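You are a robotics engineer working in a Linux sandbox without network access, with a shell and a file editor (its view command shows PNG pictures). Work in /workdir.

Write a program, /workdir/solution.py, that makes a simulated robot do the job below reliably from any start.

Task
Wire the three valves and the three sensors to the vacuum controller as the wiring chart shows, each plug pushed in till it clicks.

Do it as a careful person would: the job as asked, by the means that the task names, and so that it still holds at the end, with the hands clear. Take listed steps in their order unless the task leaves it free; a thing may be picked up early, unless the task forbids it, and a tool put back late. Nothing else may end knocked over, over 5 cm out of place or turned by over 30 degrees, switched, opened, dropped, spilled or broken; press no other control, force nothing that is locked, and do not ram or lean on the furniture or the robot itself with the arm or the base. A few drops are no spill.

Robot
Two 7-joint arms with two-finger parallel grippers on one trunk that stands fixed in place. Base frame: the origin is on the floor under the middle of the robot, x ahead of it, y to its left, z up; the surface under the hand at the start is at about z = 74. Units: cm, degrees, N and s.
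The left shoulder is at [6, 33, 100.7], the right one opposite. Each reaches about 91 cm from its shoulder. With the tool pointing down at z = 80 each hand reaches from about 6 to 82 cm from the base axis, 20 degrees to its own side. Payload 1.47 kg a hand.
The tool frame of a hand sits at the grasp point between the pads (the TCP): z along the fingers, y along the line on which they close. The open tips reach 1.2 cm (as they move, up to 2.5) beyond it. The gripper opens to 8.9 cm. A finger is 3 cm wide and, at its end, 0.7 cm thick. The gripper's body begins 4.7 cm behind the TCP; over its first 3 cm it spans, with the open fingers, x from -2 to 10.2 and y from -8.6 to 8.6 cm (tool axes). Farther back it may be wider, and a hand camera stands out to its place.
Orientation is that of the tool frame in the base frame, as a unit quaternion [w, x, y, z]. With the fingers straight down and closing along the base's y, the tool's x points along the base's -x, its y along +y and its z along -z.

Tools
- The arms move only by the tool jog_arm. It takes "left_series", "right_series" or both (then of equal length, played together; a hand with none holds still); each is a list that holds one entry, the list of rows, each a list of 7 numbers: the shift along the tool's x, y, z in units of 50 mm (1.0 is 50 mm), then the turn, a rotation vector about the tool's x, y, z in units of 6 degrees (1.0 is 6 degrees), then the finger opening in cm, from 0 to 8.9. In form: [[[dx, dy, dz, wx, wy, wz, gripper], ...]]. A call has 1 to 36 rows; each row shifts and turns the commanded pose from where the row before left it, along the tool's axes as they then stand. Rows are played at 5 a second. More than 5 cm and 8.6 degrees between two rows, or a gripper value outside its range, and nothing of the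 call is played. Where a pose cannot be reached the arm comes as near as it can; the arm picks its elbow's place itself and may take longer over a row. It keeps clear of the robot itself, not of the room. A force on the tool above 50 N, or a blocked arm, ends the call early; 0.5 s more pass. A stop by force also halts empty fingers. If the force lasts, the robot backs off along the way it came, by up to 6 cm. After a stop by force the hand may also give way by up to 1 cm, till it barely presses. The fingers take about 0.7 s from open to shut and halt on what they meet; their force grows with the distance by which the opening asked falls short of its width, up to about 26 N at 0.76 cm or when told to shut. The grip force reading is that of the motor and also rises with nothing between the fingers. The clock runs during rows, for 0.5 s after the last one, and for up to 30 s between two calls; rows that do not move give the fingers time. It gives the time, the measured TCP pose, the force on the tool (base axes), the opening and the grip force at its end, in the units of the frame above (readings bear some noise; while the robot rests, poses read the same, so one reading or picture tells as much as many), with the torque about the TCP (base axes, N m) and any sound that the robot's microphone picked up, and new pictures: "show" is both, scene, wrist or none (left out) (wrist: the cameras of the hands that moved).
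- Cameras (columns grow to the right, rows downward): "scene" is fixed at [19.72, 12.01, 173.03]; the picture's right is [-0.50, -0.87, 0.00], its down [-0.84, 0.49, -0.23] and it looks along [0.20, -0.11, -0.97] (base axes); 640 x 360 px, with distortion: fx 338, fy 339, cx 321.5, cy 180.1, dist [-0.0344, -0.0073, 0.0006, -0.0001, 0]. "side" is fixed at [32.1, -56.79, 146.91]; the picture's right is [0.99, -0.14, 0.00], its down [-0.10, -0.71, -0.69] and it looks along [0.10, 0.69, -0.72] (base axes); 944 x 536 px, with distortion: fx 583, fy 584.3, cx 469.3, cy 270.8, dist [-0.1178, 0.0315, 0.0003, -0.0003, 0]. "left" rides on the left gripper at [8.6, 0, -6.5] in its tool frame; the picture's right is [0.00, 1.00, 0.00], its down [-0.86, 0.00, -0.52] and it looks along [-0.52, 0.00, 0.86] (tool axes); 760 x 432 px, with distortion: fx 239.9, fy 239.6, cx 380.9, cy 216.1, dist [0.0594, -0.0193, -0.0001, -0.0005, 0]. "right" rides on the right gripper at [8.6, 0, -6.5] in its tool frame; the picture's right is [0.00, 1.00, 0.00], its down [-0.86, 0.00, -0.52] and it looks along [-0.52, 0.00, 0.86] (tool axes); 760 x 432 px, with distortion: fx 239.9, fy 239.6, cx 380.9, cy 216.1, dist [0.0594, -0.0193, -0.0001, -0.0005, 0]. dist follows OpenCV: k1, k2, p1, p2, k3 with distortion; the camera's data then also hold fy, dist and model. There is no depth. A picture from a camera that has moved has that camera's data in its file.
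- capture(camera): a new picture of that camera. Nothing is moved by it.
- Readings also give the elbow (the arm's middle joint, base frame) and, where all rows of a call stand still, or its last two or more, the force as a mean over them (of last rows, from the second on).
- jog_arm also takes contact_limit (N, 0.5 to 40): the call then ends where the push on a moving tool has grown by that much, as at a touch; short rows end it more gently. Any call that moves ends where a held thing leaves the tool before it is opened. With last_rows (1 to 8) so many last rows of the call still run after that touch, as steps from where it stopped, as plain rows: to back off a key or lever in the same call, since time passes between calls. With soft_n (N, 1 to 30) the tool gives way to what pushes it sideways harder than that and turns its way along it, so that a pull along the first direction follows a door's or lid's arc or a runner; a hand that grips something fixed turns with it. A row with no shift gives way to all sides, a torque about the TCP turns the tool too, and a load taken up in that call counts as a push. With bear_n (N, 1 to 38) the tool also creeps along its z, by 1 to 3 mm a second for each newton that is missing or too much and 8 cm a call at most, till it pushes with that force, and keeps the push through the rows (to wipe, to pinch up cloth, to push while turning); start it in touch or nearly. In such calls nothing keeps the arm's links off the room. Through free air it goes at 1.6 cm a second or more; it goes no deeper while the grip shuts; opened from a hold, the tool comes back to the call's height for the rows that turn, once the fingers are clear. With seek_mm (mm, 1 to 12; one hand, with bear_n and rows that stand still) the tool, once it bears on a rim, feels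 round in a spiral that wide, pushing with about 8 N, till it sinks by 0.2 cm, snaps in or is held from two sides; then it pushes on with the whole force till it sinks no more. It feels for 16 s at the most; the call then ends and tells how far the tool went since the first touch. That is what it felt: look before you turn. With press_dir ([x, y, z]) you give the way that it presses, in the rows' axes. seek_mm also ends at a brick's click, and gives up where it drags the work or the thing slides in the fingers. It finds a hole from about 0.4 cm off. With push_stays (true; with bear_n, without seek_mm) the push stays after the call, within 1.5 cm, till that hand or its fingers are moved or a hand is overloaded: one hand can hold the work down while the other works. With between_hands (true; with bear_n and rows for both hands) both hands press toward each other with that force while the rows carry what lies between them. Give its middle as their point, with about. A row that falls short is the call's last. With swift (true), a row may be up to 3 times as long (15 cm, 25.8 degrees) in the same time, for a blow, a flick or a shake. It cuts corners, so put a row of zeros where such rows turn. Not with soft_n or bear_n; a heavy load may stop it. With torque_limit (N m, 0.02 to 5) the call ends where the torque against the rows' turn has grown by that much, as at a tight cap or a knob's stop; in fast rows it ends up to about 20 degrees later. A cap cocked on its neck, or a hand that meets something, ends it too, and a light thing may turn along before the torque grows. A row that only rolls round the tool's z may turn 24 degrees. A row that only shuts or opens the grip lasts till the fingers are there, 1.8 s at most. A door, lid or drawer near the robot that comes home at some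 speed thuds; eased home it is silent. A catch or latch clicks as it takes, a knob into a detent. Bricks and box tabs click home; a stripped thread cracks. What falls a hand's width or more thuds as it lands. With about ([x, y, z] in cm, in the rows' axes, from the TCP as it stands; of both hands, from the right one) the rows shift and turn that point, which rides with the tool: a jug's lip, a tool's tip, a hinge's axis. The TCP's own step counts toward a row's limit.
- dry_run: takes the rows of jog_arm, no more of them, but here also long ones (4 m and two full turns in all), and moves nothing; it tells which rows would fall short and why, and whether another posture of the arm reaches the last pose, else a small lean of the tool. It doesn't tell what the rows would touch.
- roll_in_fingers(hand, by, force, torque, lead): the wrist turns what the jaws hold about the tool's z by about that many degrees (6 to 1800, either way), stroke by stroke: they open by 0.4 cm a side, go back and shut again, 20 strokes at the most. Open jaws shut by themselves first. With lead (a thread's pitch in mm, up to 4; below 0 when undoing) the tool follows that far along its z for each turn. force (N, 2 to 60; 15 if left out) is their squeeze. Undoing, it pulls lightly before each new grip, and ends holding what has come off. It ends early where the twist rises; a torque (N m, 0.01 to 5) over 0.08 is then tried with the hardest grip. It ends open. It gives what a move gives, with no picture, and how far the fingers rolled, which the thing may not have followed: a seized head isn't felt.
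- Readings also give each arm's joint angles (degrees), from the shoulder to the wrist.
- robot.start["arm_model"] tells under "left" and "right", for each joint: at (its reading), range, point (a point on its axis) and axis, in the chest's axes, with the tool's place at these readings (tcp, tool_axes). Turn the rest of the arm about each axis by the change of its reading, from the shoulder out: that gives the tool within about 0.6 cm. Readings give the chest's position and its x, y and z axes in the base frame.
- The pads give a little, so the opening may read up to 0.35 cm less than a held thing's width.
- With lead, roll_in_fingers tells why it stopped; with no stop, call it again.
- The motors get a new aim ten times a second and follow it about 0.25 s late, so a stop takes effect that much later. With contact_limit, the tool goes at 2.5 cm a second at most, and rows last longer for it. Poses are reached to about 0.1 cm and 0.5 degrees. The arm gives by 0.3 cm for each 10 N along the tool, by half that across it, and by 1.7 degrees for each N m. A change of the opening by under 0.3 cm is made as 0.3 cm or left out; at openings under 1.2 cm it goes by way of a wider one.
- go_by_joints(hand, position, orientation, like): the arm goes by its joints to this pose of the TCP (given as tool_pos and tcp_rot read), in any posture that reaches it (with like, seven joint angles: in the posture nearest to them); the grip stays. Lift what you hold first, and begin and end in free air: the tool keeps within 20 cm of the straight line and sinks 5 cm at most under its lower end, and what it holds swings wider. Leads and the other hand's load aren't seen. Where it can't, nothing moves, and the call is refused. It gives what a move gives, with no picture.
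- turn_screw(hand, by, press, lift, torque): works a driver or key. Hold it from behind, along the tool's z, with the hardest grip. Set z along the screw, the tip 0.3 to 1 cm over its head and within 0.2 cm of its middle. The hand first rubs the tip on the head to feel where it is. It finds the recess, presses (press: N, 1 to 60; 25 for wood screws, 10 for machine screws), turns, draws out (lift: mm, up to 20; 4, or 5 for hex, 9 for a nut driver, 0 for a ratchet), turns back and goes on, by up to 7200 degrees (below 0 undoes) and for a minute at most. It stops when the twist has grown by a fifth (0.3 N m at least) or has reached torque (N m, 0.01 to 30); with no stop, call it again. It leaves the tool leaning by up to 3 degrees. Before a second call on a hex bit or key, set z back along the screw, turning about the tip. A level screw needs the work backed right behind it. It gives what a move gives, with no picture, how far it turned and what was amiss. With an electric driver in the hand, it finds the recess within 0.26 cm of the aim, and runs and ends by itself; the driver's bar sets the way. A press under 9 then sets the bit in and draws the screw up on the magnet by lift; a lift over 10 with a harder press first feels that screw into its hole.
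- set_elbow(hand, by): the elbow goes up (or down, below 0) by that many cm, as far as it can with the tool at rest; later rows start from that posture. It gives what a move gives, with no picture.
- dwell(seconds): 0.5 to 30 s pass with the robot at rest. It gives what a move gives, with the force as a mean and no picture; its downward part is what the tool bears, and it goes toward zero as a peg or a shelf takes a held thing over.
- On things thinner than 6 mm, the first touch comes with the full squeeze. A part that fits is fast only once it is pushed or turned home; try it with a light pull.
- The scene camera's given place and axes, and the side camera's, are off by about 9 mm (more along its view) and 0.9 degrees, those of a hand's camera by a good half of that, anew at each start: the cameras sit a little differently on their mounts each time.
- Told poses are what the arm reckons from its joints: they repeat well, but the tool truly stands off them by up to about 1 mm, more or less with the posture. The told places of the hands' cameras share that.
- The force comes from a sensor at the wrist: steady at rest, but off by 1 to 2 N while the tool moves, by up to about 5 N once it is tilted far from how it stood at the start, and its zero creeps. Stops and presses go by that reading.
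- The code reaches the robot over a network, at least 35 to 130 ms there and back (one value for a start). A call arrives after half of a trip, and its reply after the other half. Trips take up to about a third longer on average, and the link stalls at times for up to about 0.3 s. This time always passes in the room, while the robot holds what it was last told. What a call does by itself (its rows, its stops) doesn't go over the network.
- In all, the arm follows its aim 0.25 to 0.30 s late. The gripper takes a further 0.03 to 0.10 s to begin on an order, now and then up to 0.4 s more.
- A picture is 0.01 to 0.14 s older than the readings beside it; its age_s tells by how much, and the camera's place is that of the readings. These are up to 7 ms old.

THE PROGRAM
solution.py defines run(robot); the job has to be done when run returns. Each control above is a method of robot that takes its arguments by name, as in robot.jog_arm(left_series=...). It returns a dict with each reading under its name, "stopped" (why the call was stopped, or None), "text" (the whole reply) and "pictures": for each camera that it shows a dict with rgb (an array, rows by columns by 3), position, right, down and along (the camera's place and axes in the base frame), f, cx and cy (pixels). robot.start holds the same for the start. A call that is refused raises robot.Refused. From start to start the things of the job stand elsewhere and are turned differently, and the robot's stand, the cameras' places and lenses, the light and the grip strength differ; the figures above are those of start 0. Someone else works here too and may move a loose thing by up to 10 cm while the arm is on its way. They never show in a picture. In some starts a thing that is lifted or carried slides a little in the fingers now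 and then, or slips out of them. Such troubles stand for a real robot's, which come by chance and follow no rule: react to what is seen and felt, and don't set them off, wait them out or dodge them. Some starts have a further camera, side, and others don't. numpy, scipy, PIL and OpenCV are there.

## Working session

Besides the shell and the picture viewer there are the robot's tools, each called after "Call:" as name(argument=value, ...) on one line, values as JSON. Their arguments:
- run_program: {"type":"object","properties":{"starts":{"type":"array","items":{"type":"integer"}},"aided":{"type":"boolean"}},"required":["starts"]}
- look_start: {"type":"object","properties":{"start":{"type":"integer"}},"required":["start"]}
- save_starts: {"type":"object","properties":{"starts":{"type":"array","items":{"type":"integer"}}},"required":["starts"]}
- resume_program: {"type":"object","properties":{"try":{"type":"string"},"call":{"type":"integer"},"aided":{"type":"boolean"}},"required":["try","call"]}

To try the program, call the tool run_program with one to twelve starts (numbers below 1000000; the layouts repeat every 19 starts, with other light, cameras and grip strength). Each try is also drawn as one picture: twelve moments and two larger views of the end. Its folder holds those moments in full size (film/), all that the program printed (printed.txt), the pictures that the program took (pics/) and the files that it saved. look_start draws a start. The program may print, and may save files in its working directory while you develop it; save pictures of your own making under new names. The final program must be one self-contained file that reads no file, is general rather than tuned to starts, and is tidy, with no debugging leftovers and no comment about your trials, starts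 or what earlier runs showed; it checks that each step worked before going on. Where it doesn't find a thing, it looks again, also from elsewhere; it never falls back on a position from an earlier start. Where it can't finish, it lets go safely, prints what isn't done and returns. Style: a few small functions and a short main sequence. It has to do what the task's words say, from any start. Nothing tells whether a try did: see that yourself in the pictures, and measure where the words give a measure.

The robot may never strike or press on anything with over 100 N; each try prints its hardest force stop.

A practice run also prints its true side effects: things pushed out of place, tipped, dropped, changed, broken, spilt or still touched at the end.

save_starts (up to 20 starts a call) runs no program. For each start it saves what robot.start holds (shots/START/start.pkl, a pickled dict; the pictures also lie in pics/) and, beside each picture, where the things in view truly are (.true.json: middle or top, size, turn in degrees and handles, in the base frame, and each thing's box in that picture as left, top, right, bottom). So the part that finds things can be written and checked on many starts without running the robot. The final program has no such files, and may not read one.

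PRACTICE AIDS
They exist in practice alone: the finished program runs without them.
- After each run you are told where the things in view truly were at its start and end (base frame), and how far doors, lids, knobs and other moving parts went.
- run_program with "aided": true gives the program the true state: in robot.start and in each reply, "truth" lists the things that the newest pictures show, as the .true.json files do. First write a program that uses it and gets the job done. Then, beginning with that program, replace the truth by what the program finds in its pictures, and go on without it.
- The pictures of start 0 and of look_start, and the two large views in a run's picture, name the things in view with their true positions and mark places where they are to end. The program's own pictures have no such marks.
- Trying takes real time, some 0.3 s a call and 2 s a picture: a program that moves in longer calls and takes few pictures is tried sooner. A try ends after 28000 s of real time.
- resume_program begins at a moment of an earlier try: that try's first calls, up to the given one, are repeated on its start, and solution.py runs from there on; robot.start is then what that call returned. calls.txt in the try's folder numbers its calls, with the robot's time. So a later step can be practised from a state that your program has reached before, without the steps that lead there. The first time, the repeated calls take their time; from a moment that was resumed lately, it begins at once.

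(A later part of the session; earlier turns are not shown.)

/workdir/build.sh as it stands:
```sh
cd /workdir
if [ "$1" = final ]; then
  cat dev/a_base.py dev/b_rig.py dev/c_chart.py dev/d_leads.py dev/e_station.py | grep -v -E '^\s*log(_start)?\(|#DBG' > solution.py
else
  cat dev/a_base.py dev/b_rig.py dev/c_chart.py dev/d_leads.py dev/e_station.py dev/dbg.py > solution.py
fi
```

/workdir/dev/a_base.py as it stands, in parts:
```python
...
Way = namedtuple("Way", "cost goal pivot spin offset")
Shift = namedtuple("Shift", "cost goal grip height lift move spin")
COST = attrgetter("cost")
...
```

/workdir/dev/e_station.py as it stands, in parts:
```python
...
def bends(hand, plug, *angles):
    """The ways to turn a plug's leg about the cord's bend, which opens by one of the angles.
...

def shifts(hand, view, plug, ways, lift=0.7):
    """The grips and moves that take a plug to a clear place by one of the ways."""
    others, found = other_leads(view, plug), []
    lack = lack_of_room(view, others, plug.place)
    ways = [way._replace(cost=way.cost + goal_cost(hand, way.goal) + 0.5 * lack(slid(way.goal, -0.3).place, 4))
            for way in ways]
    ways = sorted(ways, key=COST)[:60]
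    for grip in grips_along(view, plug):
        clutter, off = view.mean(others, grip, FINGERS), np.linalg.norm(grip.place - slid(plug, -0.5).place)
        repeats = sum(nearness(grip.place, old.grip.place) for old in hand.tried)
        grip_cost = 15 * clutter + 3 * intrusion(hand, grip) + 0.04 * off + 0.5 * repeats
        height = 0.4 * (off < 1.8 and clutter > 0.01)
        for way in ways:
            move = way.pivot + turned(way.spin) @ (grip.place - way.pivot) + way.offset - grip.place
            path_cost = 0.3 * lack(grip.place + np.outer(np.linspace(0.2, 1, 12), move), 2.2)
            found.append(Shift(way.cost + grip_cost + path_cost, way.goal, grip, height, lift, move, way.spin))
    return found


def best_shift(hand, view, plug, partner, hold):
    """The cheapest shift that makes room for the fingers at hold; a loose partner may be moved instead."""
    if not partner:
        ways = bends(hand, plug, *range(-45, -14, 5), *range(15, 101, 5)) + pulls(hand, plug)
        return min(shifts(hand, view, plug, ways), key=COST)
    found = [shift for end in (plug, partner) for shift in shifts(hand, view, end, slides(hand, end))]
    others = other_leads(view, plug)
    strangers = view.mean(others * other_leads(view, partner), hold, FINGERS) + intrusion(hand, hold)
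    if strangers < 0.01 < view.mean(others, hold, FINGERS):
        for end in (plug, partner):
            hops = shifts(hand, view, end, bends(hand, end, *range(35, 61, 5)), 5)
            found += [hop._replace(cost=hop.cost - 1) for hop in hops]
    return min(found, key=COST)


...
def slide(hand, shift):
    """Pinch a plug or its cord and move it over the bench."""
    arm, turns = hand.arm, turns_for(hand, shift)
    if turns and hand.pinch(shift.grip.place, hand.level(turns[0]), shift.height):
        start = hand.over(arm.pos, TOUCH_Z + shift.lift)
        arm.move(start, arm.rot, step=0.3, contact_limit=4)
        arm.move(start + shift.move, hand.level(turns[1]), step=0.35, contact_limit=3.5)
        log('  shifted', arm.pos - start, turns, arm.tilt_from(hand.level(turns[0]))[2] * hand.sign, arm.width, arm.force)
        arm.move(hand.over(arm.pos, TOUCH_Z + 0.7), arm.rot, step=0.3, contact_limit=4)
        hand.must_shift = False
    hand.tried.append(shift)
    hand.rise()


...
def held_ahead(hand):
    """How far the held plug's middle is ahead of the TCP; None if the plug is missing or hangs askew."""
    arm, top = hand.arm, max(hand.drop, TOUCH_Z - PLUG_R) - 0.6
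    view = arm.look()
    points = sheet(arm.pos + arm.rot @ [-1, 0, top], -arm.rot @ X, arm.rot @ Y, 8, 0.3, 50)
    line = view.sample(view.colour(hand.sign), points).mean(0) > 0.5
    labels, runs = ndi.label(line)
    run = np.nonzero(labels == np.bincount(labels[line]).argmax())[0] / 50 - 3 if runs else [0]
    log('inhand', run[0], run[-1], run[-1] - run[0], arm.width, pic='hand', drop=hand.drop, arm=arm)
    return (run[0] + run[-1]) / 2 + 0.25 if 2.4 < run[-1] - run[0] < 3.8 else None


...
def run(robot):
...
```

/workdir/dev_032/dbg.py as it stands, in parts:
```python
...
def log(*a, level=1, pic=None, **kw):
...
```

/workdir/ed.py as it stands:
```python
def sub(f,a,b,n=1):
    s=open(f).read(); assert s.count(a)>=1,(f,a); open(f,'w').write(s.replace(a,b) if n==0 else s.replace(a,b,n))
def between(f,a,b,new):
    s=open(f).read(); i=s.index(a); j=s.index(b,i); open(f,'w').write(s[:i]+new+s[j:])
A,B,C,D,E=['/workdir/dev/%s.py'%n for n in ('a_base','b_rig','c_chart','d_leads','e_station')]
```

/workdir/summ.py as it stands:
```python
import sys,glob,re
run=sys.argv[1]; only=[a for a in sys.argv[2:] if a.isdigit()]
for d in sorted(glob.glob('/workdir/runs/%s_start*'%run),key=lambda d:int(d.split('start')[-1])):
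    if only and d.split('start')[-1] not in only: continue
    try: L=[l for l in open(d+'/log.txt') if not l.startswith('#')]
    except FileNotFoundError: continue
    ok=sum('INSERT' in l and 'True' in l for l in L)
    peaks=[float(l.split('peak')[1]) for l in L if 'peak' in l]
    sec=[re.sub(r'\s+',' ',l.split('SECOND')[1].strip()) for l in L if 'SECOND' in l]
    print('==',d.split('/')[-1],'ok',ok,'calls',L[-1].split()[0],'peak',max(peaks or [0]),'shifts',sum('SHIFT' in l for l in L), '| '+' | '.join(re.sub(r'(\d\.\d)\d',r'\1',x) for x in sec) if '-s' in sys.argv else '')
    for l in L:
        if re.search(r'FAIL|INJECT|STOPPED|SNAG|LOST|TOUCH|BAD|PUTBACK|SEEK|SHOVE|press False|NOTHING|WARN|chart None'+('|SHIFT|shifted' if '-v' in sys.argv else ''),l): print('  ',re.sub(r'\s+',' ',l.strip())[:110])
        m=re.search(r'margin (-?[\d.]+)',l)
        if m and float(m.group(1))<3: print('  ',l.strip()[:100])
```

```bash
cd /workdir; cat > /tmp/e.py <<'E'
from ed import *
sub(E,'def shifts(hand, view, plug, ways, lift=0.7):','def shifts(hand, view, plug, ways, hop=0.7):')
sub(E,'grip, height, lift, move, way.spin))','grip, height, hop, move, way.spin))')
sub(E,'''            hops = shifts(hand, view, end, bends(hand, end, *range(35, 61, 5)), 5)
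''','''            hops = shifts(hand, view, end, bends(hand, end, *range(35, 61, 5)), hop=5)
''')
sub(E,'shift.lift','shift.hop',0)
sub(A,'"cost goal grip height lift move spin"','"cost goal grip height hop move spin"')
sub(E,'''    run = np.nonzero(labels == np.bincount(labels[line]).argmax())[0] / 50 - 3 if runs else [0]
    log('inhand', run[0], run[-1], run[-1] - run[0], arm.width, pic='hand', drop=hand.drop, arm=arm)
    return (run[0] + run[-1]) / 2 + 0.25 if 2.4 < run[-1] - run[0] < 3.8 else None''','''    body = np.nonzero(labels == np.bincount(labels[line]).argmax())[0] / 50 - 3 if runs else [0]
    log('inhand', body[0], body[-1], body[-1] - body[0], arm.width, pic='hand', drop=hand.drop, arm=arm)
    return (body[0] + body[-1]) / 2 + 0.25 if 2.4 < body[-1] - body[0] < 3.8 else None''')
E
PYTHONPATH=. python3 /tmp/e.py; sh build.sh final; python3 lint.py; sh build.sh; python3 -c "import solution"
```

```text
unused top {'run'}
trace_cords long 26
```

Call:
run_program(starts=[63,64,65,66,67,68,70,71,72,73])

```text
start 63: the program ran to its end; ended at 790 s after 416 calls; force stops 0; side effects: none; picture: runs/033_start63/film.png
truly, at the start (base frame, cm): orange lead middle [31.7, 7.1, 74.6]; orange plug middle [38.2, 14.0, 74.7], turned 122.0 degrees; orange plug middle [40.9, 9.6, 74.7], turned 119.0 degrees; orange lead middle [39.7, 18.7, 74.3]; orange plug middle [48.9, 20.8, 74.6], turned 88.0 degrees; orange plug middle [48.8, 16.2, 74.6], turned 88.0 degrees; orange lead middle [36.8, 31.1, 74.3]; orange plug middle [44.3, 36.9, 74.6], turned 114.0 degrees; orange plug middle [46.2, 32.7, 74.6], turned 114.0 degrees; blue lead middle [34.4, 7.0, 74.3]; blue plug middle [43.7, 4.6, 74.6], turned 62.0 degrees; blue plug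 middle [41.7, 0.5, 74.6], turned 60.0 degrees; blue lead middle [37.0, -10.3, 74.3]; blue plug middle [46.2, -7.1, 74.6], turned 96.0 degrees; blue plug middle [46.7, -11.7, 74.6], turned 95.0 degrees; blue lead middle [38.9, -17.8, 74.3]
truly, at the end (base frame, cm): orange lead middle [43.2, 14.9, 76.2]; orange plug middle [51.8, 21.8, 77.6], turned 91.0 degrees; orange plug middle [51.8, 7.9, 77.6], turned 90.0 degrees; orange lead middle [43.0, 20.8, 75.9]; orange plug middle [51.7, 26.5, 77.6], turned 90.0 degrees; orange plug middle [51.8, 15.5, 77.6], turned 90.0 degrees; orange lead middle [44.1, 21.4, 76.7]; orange plug middle [51.6, 31.2, 77.7], turned 91.0 degrees; orange plug middle [51.7, 11.7, 77.6], turned 89.0 degrees; blue lead middle [44.0, -5.1, 76.4]; blue plug middle [52.0, 4.1, 77.6], turned 90.0 degrees; blue plug middle [51.9, -14.5, 77.6], turned 90.0 degrees; blue lead middle [42.9, -4.7, 76.0]; blue plug middle [52.0, 0.3, 77.6], turned 90.0 degrees; blue plug middle [51.9, -9.8, 77.6], turned 90.0 degrees; blue lead middle [43.4, -11.3, 76.4]
The valves are wired
The sensors are wired

start 64: the program ran to its end; ended at 731 s after 397 calls; force stops 0; side effects: none; picture: runs/033_start64/film.png
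truly, at the start (base frame, cm): orange lead middle [46.0, 15.1, 74.3]; orange plug middle [54.7, 18.7, 74.6], turned 98.0 degrees; orange plug middle [55.4, 14.1, 74.6], turned 98.0 degrees; orange lead middle [41.6, 27.4, 74.3]; orange plug middle [50.9, 29.6, 74.6], turned 90.0 degrees; orange plug middle [50.8, 25.0, 74.6], turned 90.0 degrees; orange lead middle [42.8, 38.1, 74.3]; orange plug middle [52.2, 38.1, 74.6], turned 77.0 degrees; orange plug middle [51.2, 33.7, 74.6], turned 77.0 degrees; blue lead middle [47.2, 6.5, 74.3]; blue plug middle [56.3, 10.0, 74.6], turned 97.0 degrees; blue plug middle [56.9, 5.4, 74.6], turned 97.0 degrees; blue lead middle [38.0, -0.5, 74.3]; blue plug middle [47.6, 1.1, 74.6], turned 86.0 degrees; blue plug middle [47.3, -3.5, 74.6], turned 86.0 degrees; blue lead middle [49.6, -18.8, 74.3]
truly, at the end (base frame, cm): orange lead middle [53.2, 19.9, 76.2]; orange plug middle [61.8, 26.8, 77.6], turned 91.0 degrees; orange plug middle [61.6, 12.9, 77.6], turned 90.0 degrees; orange lead middle [53.0, 26.0, 75.9]; orange plug middle [61.8, 31.5, 77.6], turned 90.0 degrees; orange plug middle [61.7, 20.5, 77.6], turned 90.0 degrees; orange lead middle [54.1, 26.5, 76.8]; orange plug middle [61.7, 36.2, 77.7], turned 91.0 degrees; orange plug middle [61.7, 16.7, 77.6], turned 89.0 degrees; blue lead middle [54.1, -0.2, 76.0]; blue plug middle [62.0, 9.1, 77.6], turned 90.0 degrees; blue plug middle [62.0, -9.5, 77.6], turned 90.0 degrees; blue lead middle [52.9, 0.3, 76.0]; blue plug middle [62.0, 5.3, 77.6], turned 90.0 degrees; blue plug middle [61.9, -4.8, 77.6], turned 90.0 degrees; blue lead middle [53.5, -6.3, 76.2]
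The valves are wired
The sensors are wired

start 65: the program ran to its end; ended at 746 s after 411 calls; force stops 0; side effects: none; picture: runs/033_start65/film.png
truly, at the start (base frame, cm): orange lead middle [34.4, -3.2, 74.3]; orange plug middle [43.9, -2.7, 74.6], turned 79.0 degrees; orange plug middle [43.0, -7.2, 74.6], turned 79.0 degrees; orange lead middle [35.0, 8.8, 74.5]; orange plug middle [44.1, 7.9, 74.6], turned 70.0 degrees; orange plug middle [43.5, 4.4, 74.6], turned 75.0 degrees; orange lead middle [34.8, 12.3, 74.3]; orange plug middle [42.5, 17.7, 74.6], turned 115.0 degrees; orange plug middle [43.7, 14.9, 74.6], turned 119.0 degrees; blue lead middle [35.5, -18.0, 74.3]; blue plug middle [42.5, -12.1, 74.6], turned 111.0 degrees; blue plug middle [45.8, -16.6, 74.6], turned 107.0 degrees; blue lead middle [35.0, -20.5, 74.6]; blue plug middle [44.6, -21.8, 74.7], turned 70.0 degrees; blue plug middle [43.1, -25.7, 74.6], turned 70.0 degrees; blue lead middle [27.8, -34.7, 74.3]
truly, at the end (base frame, cm): orange lead middle [43.3, -0.1, 76.1]; orange plug middle [51.8, 6.8, 77.6], turned 90.0 degrees; orange plug middle [51.8, -7.1, 77.6], turned 90.0 degrees; orange lead middle [42.9, 6.0, 75.9]; orange plug middle [51.6, 11.5, 77.6], turned 90.0 degrees; orange plug middle [51.7, 0.5, 77.6], turned 90.0 degrees; orange lead middle [44.1, 6.5, 76.7]; orange plug middle [51.8, 16.2, 77.6], turned 90.0 degrees; orange plug middle [51.7, -3.2, 77.6], turned 89.0 degrees; blue lead middle [43.9, -20.1, 76.3]; blue plug middle [52.0, -10.9, 77.6], turned 91.0 degrees; blue plug middle [51.9, -29.4, 77.6], turned 89.0 degrees; blue lead middle [42.9, -19.7, 76.0]; blue plug middle [52.0, -14.7, 77.6], turned 90.0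 degrees; blue plug middle [52.0, -24.8, 77.6], turned 90.0 degrees; blue lead middle [43.3, -26.3, 76.4]
The valves are wired
The sensors are wired

start 66: the program ran to its end; ended at 825 s after 423 calls; force stops 0; side effects: none; picture: runs/033_start66/film.png
truly, at the start (base frame, cm): orange lead middle [37.0, -5.0, 74.3]; orange plug middle [46.1, -2.4, 74.6], turned 92.0 degrees; orange plug middle [46.3, -7.0, 74.6], turned 92.0 degrees; orange lead middle [37.6, 4.5, 74.3]; orange plug middle [46.1, 8.7, 74.6], turned 103.0 degrees; orange plug middle [47.1, 4.2, 74.6], turned 103.0 degrees; orange lead middle [41.7, 24.8, 74.3]; orange plug middle [50.6, 21.6, 74.6], turned 56.0 degrees; orange plug middle [48.0, 17.8, 74.6], turned 56.0 degrees; blue lead middle [39.0, -11.9, 74.3]; blue plug middle [48.6, -10.6, 74.6], turned 84.0 degrees; blue plug middle [48.2, -15.2, 74.6], turned 84.0 degrees; blue lead middle [43.3, -19.6, 74.3]; blue plug middle [53.1, -19.2, 74.6], turned 79.0 degrees; blue plug middle [52.1, -23.7, 74.6], turned 79.0 degrees; blue lead middle [45.8, -33.8, 74.3]
truly, at the end (base frame, cm): orange lead middle [48.1, -0.1, 76.2]; orange plug middle [56.7, 6.8, 77.6], turned 91.0 degrees; orange plug middle [56.6, -7.1, 77.6], turned 90.0 degrees; orange lead middle [48.0, 5.9, 75.9]; orange plug middle [56.8, 11.5, 77.6], turned 90.0 degrees; orange plug middle [56.8, 0.5, 77.6], turned 90.0 degrees; orange lead middle [49.0, 6.4, 76.6]; orange plug middle [56.7, 16.2, 77.6], turned 90.0 degrees; orange plug middle [56.6, -3.3, 77.6], turned 89.0 degrees; blue lead middle [48.9, -20.2, 76.4]; blue plug middle [57.0, -10.9, 77.6], turned 90.0 degrees; blue plug middle [57.0, -29.5, 77.6], turned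 89.0 degrees; blue lead middle [48.1, -19.9, 75.8]; blue plug middle [57.0, -14.7, 77.6], turned 90.0 degrees; blue plug middle [57.0, -24.8, 77.6], turned 90.0 degrees; blue lead middle [48.4, -26.3, 76.5]
The valves are wired
The sensors are wired

start 67: the program ran to its end; ended at 993 s after 496 calls; force stops 0; side effects: none; picture: runs/033_start67/film.png
truly, at the start (base frame, cm): orange lead middle [39.8, 20.1, 74.3]; orange plug middle [48.9, 17.3, 74.6], turned 60.0 degrees; orange plug middle [46.5, 13.5, 74.6], turned 60.0 degrees; orange lead middle [39.7, 27.1, 74.3]; orange plug middle [49.1, 26.9, 74.6], turned 76.0 degrees; orange plug middle [48.0, 22.4, 74.6], turned 71.0 degrees; orange lead middle [41.9, 33.9, 74.3]; orange plug middle [51.2, 35.4, 74.6], turned 85.0 degrees; orange plug middle [50.8, 30.8, 74.6], turned 85.0 degrees; blue lead middle [40.1, 5.3, 74.3]; blue plug middle [49.2, 8.8, 74.6], turned 97.0 degrees; blue plug middle [49.8, 4.2, 74.6], turned 97.0 degrees; blue lead middle [36.1, -4.3, 74.3]; blue plug middle [44.8, -0.2, 74.6], turned 102.0 degrees; blue plug middle [45.8, -4.7, 74.6], turned 102.0 degrees; blue lead middle [40.2, -13.7, 74.3]
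truly, at the end (base frame, cm): orange lead middle [48.5, 20.8, 76.2]; orange plug middle [56.8, 26.8, 77.6], turned 90.0 degrees; orange plug middle [56.8, 12.9, 77.6], turned 90.0 degrees; orange lead middle [49.2, 26.0, 76.6]; orange plug middle [56.6, 36.2, 77.6], turned 91.0 degrees; orange plug middle [56.7, 16.8, 77.6], turned 89.0 degrees; orange lead middle [47.9, 26.0, 75.9]; orange plug middle [56.6, 31.5, 77.6], turned 90.0 degrees; orange plug middle [56.6, 20.5, 77.6], turned 90.0 degrees; blue lead middle [48.9, -0.1, 76.3]; blue plug middle [57.0, 9.1, 77.6], turned 91.0 degrees; blue plug middle [56.9, -9.5, 77.6], turned 90.0 degrees; blue lead middle [47.9, 0.2, 76.0]; blue plug middle [56.9, 5.3, 77.6], turned 90.0 degrees; blue plug middle [57.0, -4.8, 77.6], turned 90.0 degrees; blue lead middle [48.4, -6.3, 76.3]
The valves are wired
The sensors are wired

start 68: the program ran to its end; ended at 811 s after 428 calls; force stops 0; side effects: none; picture: runs/033_start68/film.png
truly, at the start (base frame, cm): orange lead middle [33.2, 1.0, 74.3]; orange plug middle [40.0, 7.8, 74.6], turned 122.0 degrees; orange plug middle [42.2, 3.7, 74.6], turned 122.0 degrees; orange lead middle [31.2, 12.8, 74.3]; orange plug middle [39.1, 18.0, 74.6], turned 109.0 degrees; orange plug middle [40.6, 13.6, 74.6], turned 109.0 degrees; orange lead middle [23.8, 23.9, 74.3]; orange plug middle [33.3, 24.5, 74.6], turned 80.0 degrees; orange plug middle [32.5, 20.0, 74.6], turned 80.0 degrees; blue lead middle [30.9, -9.1, 74.8]; blue plug middle [39.6, -5.0, 74.6], turned -58.0 degrees; blue plug middle [39.7, -8.2, 74.7], turned -94.0 degrees; blue lead middle [26.0, -12.5, 74.3]; blue plug middle [35.6, -11.3, 74.6], turned 84.0 degrees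; blue plug middle [35.1, -15.8, 74.6], turned 84.0 degrees; blue lead middle [31.5, -29.6, 74.3]
truly, at the end (base frame, cm): orange lead middle [38.2, 9.9, 76.2]; orange plug middle [46.8, 16.8, 77.6], turned 90.0 degrees; orange plug middle [46.8, 2.9, 77.6], turned 90.0 degrees; orange lead middle [38.0, 16.0, 76.0]; orange plug middle [46.7, 21.5, 77.6], turned 90.0 degrees; orange plug middle [46.8, 10.5, 77.6], turned 90.0 degrees; orange lead middle [39.1, 16.4, 76.7]; orange plug middle [46.7, 26.2, 77.6], turned 90.0 degrees; orange plug middle [46.7, 6.7, 77.6], turned 89.0 degrees; blue lead middle [39.5, -10.2, 76.7]; blue plug middle [46.9, -19.5, 77.6], turned 89.0 degrees; blue plug middle [47.0, -0.9, 77.6], turned -89.0 degrees; blue lead middle [38.4, -11.5, 75.8]; blue plug middle [47.0, -4.7, 77.6], turned 90.0 degrees; blue plug middle [46.9, -14.8, 77.6], turned 90.0 degrees; blue lead middle [38.4, -16.3, 76.8]
The valves are wired
The sensors are wired

start 70: the program ran to its end; ended at 794 s after 418 calls; force stops 0; side effects: none; picture: runs/033_start70/film.png
truly, at the start (base frame, cm): orange lead middle [36.4, 10.4, 74.3]; orange plug middle [45.7, 12.0, 74.6], turned 87.0 degrees; orange plug middle [45.5, 7.4, 74.6], turned 86.0 degrees; orange lead middle [35.8, 17.7, 74.3]; orange plug middle [44.9, 20.4, 74.6], turned 93.0 degrees; orange plug middle [45.1, 15.8, 74.6], turned 93.0 degrees; orange lead middle [31.1, 28.0, 74.3]; orange plug middle [39.7, 32.1, 74.6], turned 101.0 degrees; orange plug middle [40.6, 27.5, 74.6], turned 101.0 degrees; blue lead middle [38.5, 3.8, 74.3]; blue plug middle [48.3, 3.1, 74.6], turned 72.0 degrees; blue plug middle [46.8, -1.3, 74.6], turned 72.0 degrees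; blue lead middle [31.7, -9.3, 74.3]; blue plug middle [40.5, -5.4, 74.6], turned 100.0 degrees; blue plug middle [41.4, -10.0, 74.6], turned 100.0 degrees; blue lead middle [36.5, -23.4, 74.3]
truly, at the end (base frame, cm): orange lead middle [43.2, 14.8, 76.1]; orange plug middle [51.6, 21.8, 77.6], turned 91.0 degrees; orange plug middle [51.8, 7.9, 77.6], turned 90.0 degrees; orange lead middle [43.0, 20.9, 75.9]; orange plug middle [51.8, 26.5, 77.6], turned 90.0 degrees; orange plug middle [51.8, 15.5, 77.6], turned 90.0 degrees; orange lead middle [44.1, 21.4, 76.6]; orange plug middle [51.8, 31.2, 77.5], turned 90.0 degrees; orange plug middle [51.8, 11.7, 77.6], turned 90.0 degrees; blue lead middle [43.9, -5.1, 76.5]; blue plug middle [52.0, 4.1, 77.6], turned 91.0 degrees; blue plug middle [51.9, -14.5, 77.6], turned 89.0 degrees; blue lead middle [43.0, -4.7, 76.0]; blue plug middle [52.0, 0.3, 77.6], turned 90.0 degrees; blue plug middle [52.0, -9.8, 77.6], turned 90.0 degrees; blue lead middle [43.4, -11.3, 76.4]
The valves are wired
The sensors are wired

start 71: the program ran to its end; ended at 1137 s after 622 calls; force stops 0; side effects: none; picture: runs/033_start71/film.png
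truly, at the start (base frame, cm): orange lead middle [46.7, -1.4, 74.3]; orange plug middle [55.0, 3.2, 74.6], turned 105.0 degrees; orange plug middle [56.2, -1.2, 74.6], turned 105.0 degrees; orange lead middle [47.1, 13.7, 74.3]; orange plug middle [56.5, 13.1, 74.6], turned 72.0 degrees; orange plug middle [55.1, 8.7, 74.6], turned 72.0 degrees; orange lead middle [47.3, 26.1, 74.3]; orange plug middle [56.6, 27.9, 74.6], turned 87.0 degrees; orange plug middle [56.3, 23.3, 74.6], turned 87.0 degrees; blue lead middle [46.3, -8.5, 74.3]; blue plug middle [55.6, -5.4, 74.6], turned 95.0 degrees; blue plug middle [55.9, -10.0, 74.6], turned 95.0 degrees; blue lead middle [40.7, -14.5, 74.3]; blue plug middle [50.1, -16.9, 74.6], turned 62.0 degrees; blue plug middle [48.0, -21.0, 74.6], turned 62.0 degrees; blue lead middle [43.4, -25.5, 74.3]
truly, at the end (base frame, cm): orange lead middle [53.2, 4.9, 76.3]; orange plug middle [61.8, 11.8, 77.6], turned 90.0 degrees; orange plug middle [61.8, -2.1, 77.6], turned 90.0 degrees; orange lead middle [53.0, 11.0, 75.9]; orange plug middle [61.8, 16.5, 77.6], turned 90.0 degrees; orange plug middle [61.7, 5.5, 77.6], turned 90.0 degrees; orange lead middle [54.1, 11.4, 76.8]; orange plug middle [61.7, 21.2, 77.7], turned 91.0 degrees; orange plug middle [61.7, 1.8, 77.6], turned 89.0 degrees; blue lead middle [54.0, -14.5, 76.4]; blue plug middle [61.9, -5.9, 77.6], turned 91.0 degrees; blue plug middle [61.9, -24.4, 77.6], turned 89.0 degrees; blue lead middle [53.0, -14.6, 75.9]; blue plug middle [62.0, -9.7, 77.6], turned 90.0 degrees; blue plug middle [62.0, -19.8, 77.6], turned 90.0 degrees; blue lead middle [53.4, -21.1, 76.3]
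The valves are wired
The sensors are wired

start 72: the program ran to its end; ended at 895 s after 450 calls; force stops 0; side effects: none; picture: runs/033_start72/film.png
truly, at the start (base frame, cm): orange lead middle [48.4, -3.8, 74.3]; orange plug middle [57.4, -0.7, 74.6], turned 95.0 degrees; orange plug middle [57.8, -5.3, 74.6], turned 95.0 degrees; orange lead middle [38.8, 5.8, 74.3]; orange plug middle [48.2, 5.0, 74.6], turned 71.0 degrees; orange plug middle [46.8, 0.7, 74.6], turned 71.0 degrees; orange lead middle [47.7, 8.5, 74.3]; orange plug middle [56.5, 10.4, 74.6], turned 97.0 degrees; orange plug middle [57.1, 5.8, 74.6], turned 97.0 degrees; blue lead middle [46.0, -14.0, 74.3]; blue plug middle [55.2, -10.9, 74.6], turned 95.0 degrees; blue plug middle [55.6, -15.5, 74.6], turned 95.0 degrees; blue lead middle [42.6, -20.2, 74.3]; blue plug middle [52.3, -19.1, 74.6], turned 83.0 degrees; blue plug middle [51.7, -23.7, 74.6], turned 83.0 degrees; blue lead middle [38.9, -33.1, 74.3]
truly, at the end (base frame, cm): orange lead middle [54.1, 6.5, 76.2]; orange plug middle [61.6, 16.2, 77.6], turned 90.0 degrees; orange plug middle [61.7, -3.2, 77.6], turned 89.0 degrees; orange lead middle [53.2, -0.1, 76.4]; orange plug middle [61.8, 6.8, 77.6], turned 90.0 degrees; orange plug middle [61.8, -7.1, 77.6], turned 89.0 degrees; orange lead middle [53.1, 6.8, 75.9]; orange plug middle [61.7, 11.5, 77.6], turned 91.0 degrees; orange plug middle [61.8, 0.5, 77.6], turned 90.0 degrees; blue lead middle [53.9, -20.1, 76.5]; blue plug middle [62.0, -10.9, 77.6], turned 91.0 degrees; blue plug middle [61.9, -29.5, 77.6], turned 89.0 degrees; blue lead middle [52.9, -19.7, 76.0]; blue plug middle [62.0, -14.7, 77.6], turned 90.0 degrees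; blue plug middle [61.9, -24.8, 77.6], turned 90.0 degrees; blue lead middle [53.4, -26.3, 76.5]
The valves are wired
The sensors are wired

start 73: the program ran to its end; ended at 968 s after 486 calls; force stops 0; side effects: none; picture: runs/033_start73/film.png
truly, at the start (base frame, cm): orange lead middle [29.0, 6.3, 74.3]; orange plug middle [37.7, 2.7, 74.6], turned 54.0 degrees; orange plug middle [35.1, -0.9, 74.6], turned 54.0 degrees; orange lead middle [26.7, 11.0, 74.5]; orange plug middle [36.0, 11.8, 74.6], turned 82.0 degrees; orange plug middle [35.7, 8.4, 74.7], turned 84.0 degrees; orange lead middle [27.9, 21.4, 74.3]; orange plug middle [37.0, 24.2, 74.6], turned 93.0 degrees; orange plug middle [37.3, 19.6, 74.6], turned 93.0 degrees; blue lead middle [26.2, -8.0, 74.3]; blue plug middle [35.8, -5.4, 74.6], turned 96.0 degrees; blue plug middle [35.4, -9.3, 74.6], turned 96.0 degrees; blue lead middle [23.2, -17.0, 74.4]; blue plug middle [32.3, -16.3, 74.6], turned -81.0 degrees; blue plug middle [31.6, -20.5, 74.8], turned -119.0 degrees; blue lead middle [31.8, -28.0, 74.3]
truly, at the end (base frame, cm): orange lead middle [38.2, 4.9, 76.2]; orange plug middle [46.8, 11.8, 77.6], turned 91.0 degrees; orange plug middle [46.8, -2.1, 77.6], turned 90.0 degrees; orange lead middle [38.0, 10.8, 75.9]; orange plug middle [46.7, 16.5, 77.5], turned 90.0 degrees; orange plug middle [46.8, 5.5, 77.6], turned 90.0 degrees; orange lead middle [39.1, 11.4, 76.7]; orange plug middle [46.8, 21.2, 77.6], turned 90.0 degrees; orange plug middle [46.8, 1.7, 77.6], turned 90.0 degrees; blue lead middle [39.2, -15.4, 75.8]; blue plug middle [47.0, -5.9, 77.6], turned 91.0 degrees; blue plug middle [47.0, -24.5, 77.6], turned 90.0 degrees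; blue lead middle [42.0, -17.1, 76.5]; blue plug middle [46.9, -19.8, 77.6], turned -90.0 degrees; blue plug middle [46.9, -9.7, 77.6], turned -89.0 degrees; blue lead middle [38.3, -21.3, 76.7]
The valves are wired
The sensors are wired
```

```bash
cd /workdir; python3 summ.py 033; ls runs/033_start63
```

```text
== 033_start63 ok 12 calls 413 peak 18.2 shifts 1 
== 033_start64 ok 12 calls 394 peak 24.9 shifts 0 
== 033_start65 ok 12 calls 408 peak 18.8 shifts 0 
   338 RISE SNAG 5.88 [ 0.2 -0.1 -0.5]
== 033_start66 ok 12 calls 420 peak 20.7 shifts 2 
== 033_start67 ok 12 calls 493 peak 22.9 shifts 7 
   93 plugs 3 4 (([-11.71 2.4 ] -29) ([-12.94 22.12] -7) ([-9.26 6.18] -29)) WARN
   128 pinch [-0.14 -0.33 5.64] [ 0.3 -0.2 0.4] TOUCH
   132 plugs 2 3 (([-11.71 2.39] -29) ([-9.33 6.22] -29)) WARN
== 033_start68 ok 12 calls 425 peak 21.7 shifts 1 
   288 pinch [ 0.11 -0. 0.25] [-0.8 -0.5 0.6] TOUCH
== 033_start70 ok 12 calls 415 peak 20.7 shifts 1 
== 033_start71 ok 12 calls 619 peak 30.79 shifts 3 
   394 press False [-1.52 0.44 -0.01] [-19.9 -3.5 1.6] peak 19.89
   397 SEEK [-1.83 0.2 0.03] [-0.8 0. -0.6] [-1.15 0. -1.03] False
   407 press False [-1.52 0.47 -0.07] [-19.4 -3.3 1.6] peak 19.39
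   410 PUTBACK 1.25
   457 press False [-1.41 0.38 0.05] [-18.9 -4. 1.7] peak 18.89
   460 SEEK [-1.86 0.3 -0.04] [-0.4 -0.5 -0.4] [-1.15 0. -0.69] False
   490 press False [-0.51 0.39 0.01] [-32.5 -3.3 -1.1] peak 30.79
   525 press False [-1.46 0.43 -0.04] [-18.9 -3.2 1.4] peak 18.89
   528 SEEK [-1.83 0.23 -0.01] [-0.5 -0.4 -0.2] [-1.15 -0.11 -0.81] False
   538 press False [-1.45 0.44 -0.11] [-19. -4. 1.9] peak 18.99
   541 PUTBACK 1.25
   605 RISE SNAG 5.07 [-3.6 14.2 -4.4]
== 033_start72 ok 12 calls 447 peak 22.39 shifts 4 
   55 UNCLEAR WARN
== 033_start73 ok 12 calls 483 peak 20.6 shifts 5 
   303 press False [-1.46 0. 0.01] [-19.6 0.1 1.8] peak 19.60
   306 SEEK [-0.25 -0.05 0.02] [-7.2 -1.1 -3.6] [-0.57 1.49 -0.22] False
   323 pinch [0.01 0.02 0.36] [-0.5 0. 1.4] TOUCH
   344 RISE SNAG 10.99 [ 2.7 0.7 -1.7]
   355 pinch [0.04 0.01 0.4 ] [-0.2 -0.4 2. ] TOUCH
calls.txt
film
film.png
log.txt
pics
printed.txt
recs.pkl
solution.py
```

```bash
cd /workdir; grep -h -E ' (bench|cal) ' runs/033_start71/log.txt | cut -c1-150; awk '{n=($1=="#")?$2:$1; gsub("#","",n)} n+0>=240' runs/033_start71/log.txt | grep -v '^#' | grep -E 'spot|inhand|press|SEEK|INSERT|SHOVE|PUTBACK|carried|SNAG' | cut -c1-130;  awk '{n=($1=="#")?$2:$1; gsub("#","",n)} n+0>=382 && n+0<=408' runs/033_start71/log.txt | grep -v -E 'stop:|plug score' | cut -c1-250; grep -h ' cal ' runs/033_start*/log.txt | cut -c1-130
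```

```text
   23 bench 74.01 [-6.25 22.5  -3.55] 0.22 
   25 cal [ 0.23 -0.3   0.66  0.53  0.11  0.06 63.25 -3.86 77.56  0.12] (12 6 6 6 8) 0.17 0.13
  212 bench 73.98 [ -6.75 -16.    -3.55] 0.01 
  214 cal [ 0.04 -0.28  0.45 -0.24  0.23 -0.32 63.17 -4.01 77.53 -0.11] (6 5 5 4 5) 0.10 0.08
  240   press True [-0.02  0.    0.04] [-13.1   0.3  -2.1] peak 17.90
  241 INSERT 7 True time 456.80
  256   carried [0.1  0.05 0.06] [-0.1 -0.5 -0.1] 1.25 
  257 [027_hand] inhand -0.92 1.96 2.88 1.25
  268   press True [-0.13  0.02  0.1 ] [-9.7 -0.4 -1.8] peak 11.70
  269 INSERT 9 True time 507.40
  285   carried [-0.04  0.   -0.05] [-0.5  0.  -0.4] 1.27 
  286 [030_hand] inhand -0.80 2.10 2.90 1.27
  295   press True [-0.25 -0.01  0.03] [-13.1  -0.7   0.2] peak 13.80
  296 INSERT 6 True time 557.00
  326   carried [ 0.03 -0.14 -0.11] [ 0.2 -0.3  0.2] 1.25 
  327 [035_hand] inhand -0.80 2.14 2.94 1.25
  337   press True [-0.09  0.01  0.07] [-9.1 -0.2  0.8] peak 9.00
  338 INSERT 10 True time 647.20
  353   carried [0.01 0.02 0.02] [-0.2 -0.2 -0.4] 1.27 
  354 [038_hand] inhand -0.66 2.30 2.96 1.27
  364   press True [ 0.04  0.01 -0.01] [-12.3   0.1  -1.9] peak 17.40
  365 INSERT 8 True time 698.40
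  380   carried [-0.04  0.19  3.43] [-0.4  0.1  0.3] 1.25 
  381 [041_hand] inhand -0.74 2.04 2.78 1.25
  394   press False [-1.52  0.44 -0.01] [-19.9  -3.5   1.6] peak 19.89
  397   SEEK [-1.83  0.2   0.03] [-0.8  0.  -0.6] [-1.15  0.   -1.03] False
  407   press False [-1.52  0.47 -0.07] [-19.4  -3.3   1.6] peak 19.39
  409 [042_hand] inhand -0.78 2.24 3.02 1.25
  410   PUTBACK 1.25
  443   carried [-0.05  0.19  3.38] [-0.5 -0.6 -0.3] 1.25 
  444 [047_hand] inhand -0.72 2.06 2.78 1.25
  457   press False [-1.41  0.38  0.05] [-18.9  -4.    1.7] peak 18.89
  460   SEEK [-1.86  0.3  -0.04] [-0.4 -0.5 -0.4] [-1.15  0.   -0.69] False
  490   press False [-0.51  0.39  0.01] [-32.5  -3.3  -1.1] peak 30.79
  492 [048_hand] inhand -1.66 1.10 2.76 1.25
  511   carried [-0.09  0.27  3.9 ] [-0.5 -0.1 -0.3] 1.25 
  512 [052_hand] inhand -0.74 2.04 2.78 1.25
  525   press False [-1.46  0.43 -0.04] [-18.9  -3.2   1.4] peak 18.89
  528   SEEK [-1.83  0.23 -0.01] [-0.5 -0.4 -0.2] [-1.15 -0.11 -0.81] False
  538   press False [-1.45  0.44 -0.11] [-19.   -4.    1.9] peak 18.99
  540 [053_hand] inhand -0.84 2.18 3.02 1.25
  541   PUTBACK 1.25
  574   carried [-0.03  0.25  4.53] [-0.3 -0.2 -0.4] 1.25 
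  575 [058_hand] inhand -0.80 1.92 2.72 1.25
  602   press True [-0.21  0.12  0.09] [-12.5  -4.1  -4.1] peak 12.99
  603 INSERT 11 True time 1100.60
  605   RISE SNAG 5.07 [-3.6 14.2 -4.4]
# 385      p [-1.78  0.24  0.07] [0.1 0.1 0.1] [-1.15 -0.23 -0.58] 1.25 False
# 386      p [-1.52  0.37  0.  ] [-2.4  0.5  0.5] [-0.92  0.57 -0.58] 1.25 False
# 387      p [-1.52  0.37  0.  ] [-2.5  0.6  0.5] [-0.92  0.46 -0.58] 1.25 False
# 388      p [-1.52  0.39 -0.01] [-8.1 -0.4  2.7] [-1.03  0.46 -0.81] 1.25 False
# 389      p [-1.52  0.39 -0.01] [-7.9 -0.6  2.4] [-1.03  0.34 -0.81] 1.25 False
# 390      p [-1.52  0.4  -0.01] [-13.2  -2.    3.6] [-1.15  0.46 -0.81] 1.25 False
# 391      p [-1.52  0.39 -0.01] [-13.   -2.1   3.4] [-1.26  0.46 -0.81] 1.25 False
# 392      p [-1.52  0.41 -0.01] [-14.5  -2.9   1.7] [-0.92  0.34 -1.15] 1.25 False
# 393      p [-1.52  0.42 -0.01] [-14.9  -2.9   1.9] [-0.92  0.34 -1.15] 1.25 False
# 394      p [-1.52  0.44 -0.01] [-19.9  -3.5   1.6] [-1.26  0.46 -1.03] 1.25 False
  394   press False [-1.52  0.44 -0.01] [-19.9  -3.5   1.6] peak 19.89
  397   SEEK [-1.83  0.2   0.03] [-0.8  0.  -0.6] [-1.15  0.   -1.03] False
# 398      p [-1.83  0.2   0.03] [-0.3  0.5 -0.2] [-1.15  0.   -1.03] 1.25 False
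# 399      p [-1.52  0.43 -0.06] [-3.4  0.   0.8] [-1.15  0.34 -0.58] 1.25 False
# 400      p [-1.52  0.43 -0.06] [-3.3 -0.1  0.7] [-1.15  0.34 -0.58] 1.25 False
# 401      p [-1.52  0.44 -0.07] [-8.3 -0.5  1.7] [-1.03  0.34 -0.69] 1.25 False
# 402      p [-1.52  0.44 -0.07] [-8.8 -0.4  1.9] [-1.03  0.34 -0.69] 1.25 False
# 403      p [-1.53  0.46 -0.08] [-11.1  -2.    1.5] [-1.15  0.23 -0.92] 1.25 False
# 404      p [-1.53  0.46 -0.08] [-11.3  -2.    1.5] [-1.15  0.23 -0.92] 1.25 False
# 405      p [-1.51  0.48 -0.06] [-16.7  -3.    2.8] [-1.15  0.57 -1.03] 1.25 False
# 406      p [-1.51  0.48 -0.06] [-16.6  -3.1   3. ] [-1.15  0.57 -1.03] 1.25 False
# 407      p [-1.52  0.47 -0.07] [-19.4  -3.3   1.6] [-1.15  0.46 -0.92] 1.25 False
  407   press False [-1.52  0.47 -0.07] [-19.4  -3.3   1.6] peak 19.39
   25 cal [ 0.83  0.48 -0.25  0.16  0.49  0.19 53.07  5.95 77.54  0.02] (12 5 4 5 6) 0.14 0.09
  232 cal [ 0.13 -0.68  0.28 -0.19  0.06 -0.19 53.15  5.98 77.55 -0.  ] (6 5 4 4 5) 0.14 0.08
   25 cal [-0.43 -0.   -0.76 -0.81 -0.21  0.42 63.16 10.92 77.57  0.03] (12 6 7 6 8) 0.22 0.15
  208 cal [ 0.29 -0.16  0.06  0.34  0.03 -0.2  63.15 11.   77.5   0.13] (6 5 4 4 4) 0.29 0.21
   25 cal [-0.6   0.38 -0.25 -0.02  0.7   0.83 53.13 -8.99 77.53 -0.06] (12 7 6 6 7) 0.15 0.07
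  219 cal [ 0.09 -0.37 -1.25  0.24  0.12 -0.28 53.19 -8.98 77.57  0.07] (6 4 5 4 5) 0.22 0.09
   25 cal [-0.32  0.13  0.19  0.29 -0.4  -0.21 58.28 -9.07 77.61 -0.  ] (12 6 4 6 6) 0.20 0.15
  210 cal [ 0.09  0.32  0.8  -0.09  0.08 -0.33 58.22 -8.95 77.57  0.06] (6 5 6 4 5) 0.24 0.13
   25 cal [ 0.15 -0.2  -0.48 -0.02  0.31 -0.11 58.14 11.13 77.54 -0.01] (12 6 5 6 8) 0.23 0.14
  305 cal [-0.16 -0.46  0.28 -0.2  -0.02  0.2  58.09 11.02 77.55  0.1 ] (6 4 6 4 5) 0.11 0.08
   25 cal [-0.15  0.11 -0.99 -0.31 -0.09 -0.27 48.17  1.05 77.55  0.05] (12 5 5 6 7) 0.14 0.10
  219 cal [-0.57 -0.42  0.31 -0.33 -0.49 -0.13 48.11  0.98 77.57 -0.01] (6 4 4 2 5) 0.14 0.08
   25 cal [-0.25  0.44 -0.25 -0.36 -0.24  0.22 53.2   5.95 77.59  0.1 ] (12 5 5 6 7) 0.14 0.08
  214 cal [ 0.16 -0.18  0.2  -0.05  0.05 -0.03 53.14  5.92 77.54  0.1 ] (6 5 5 4 5) 0.14 0.12
   25 cal [ 0.23 -0.3   0.66  0.53  0.11  0.06 63.25 -3.86 77.56  0.12] (12 6 6 6 8) 0.17 0.13
  214 cal [ 0.04 -0.28  0.45 -0.24  0.23 -0.32 63.17 -4.01 77.53 -0.11] (6 5 5 4 5) 0.10 0.08
   25 cal [ 0.17 -0.12 -0.15 -0.06 -0.38 -0.21 63.18 -8.94 77.54  0.01] (12 6 5 5 8) 0.14 0.10
  255 cal [-0.5   0.19  0.93 -0.15 -0.15  0.2  63.22 -8.93 77.58 -0.13] (6 3 5 3 6) 0.34 0.18
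   25 cal [ 0.2   0.82 -0.44  0.18  0.3  -0.27 48.21 -4.05 77.6  -0.1 ] (12 7 6 6 8) 0.31 0.19
  220 cal [-0.02  0.1  -0.38 -0.44 -0.08 -0.16 48.24 -3.99 77.57  0.1 ] (6 4 5 4 6) 0.10 0.08
```

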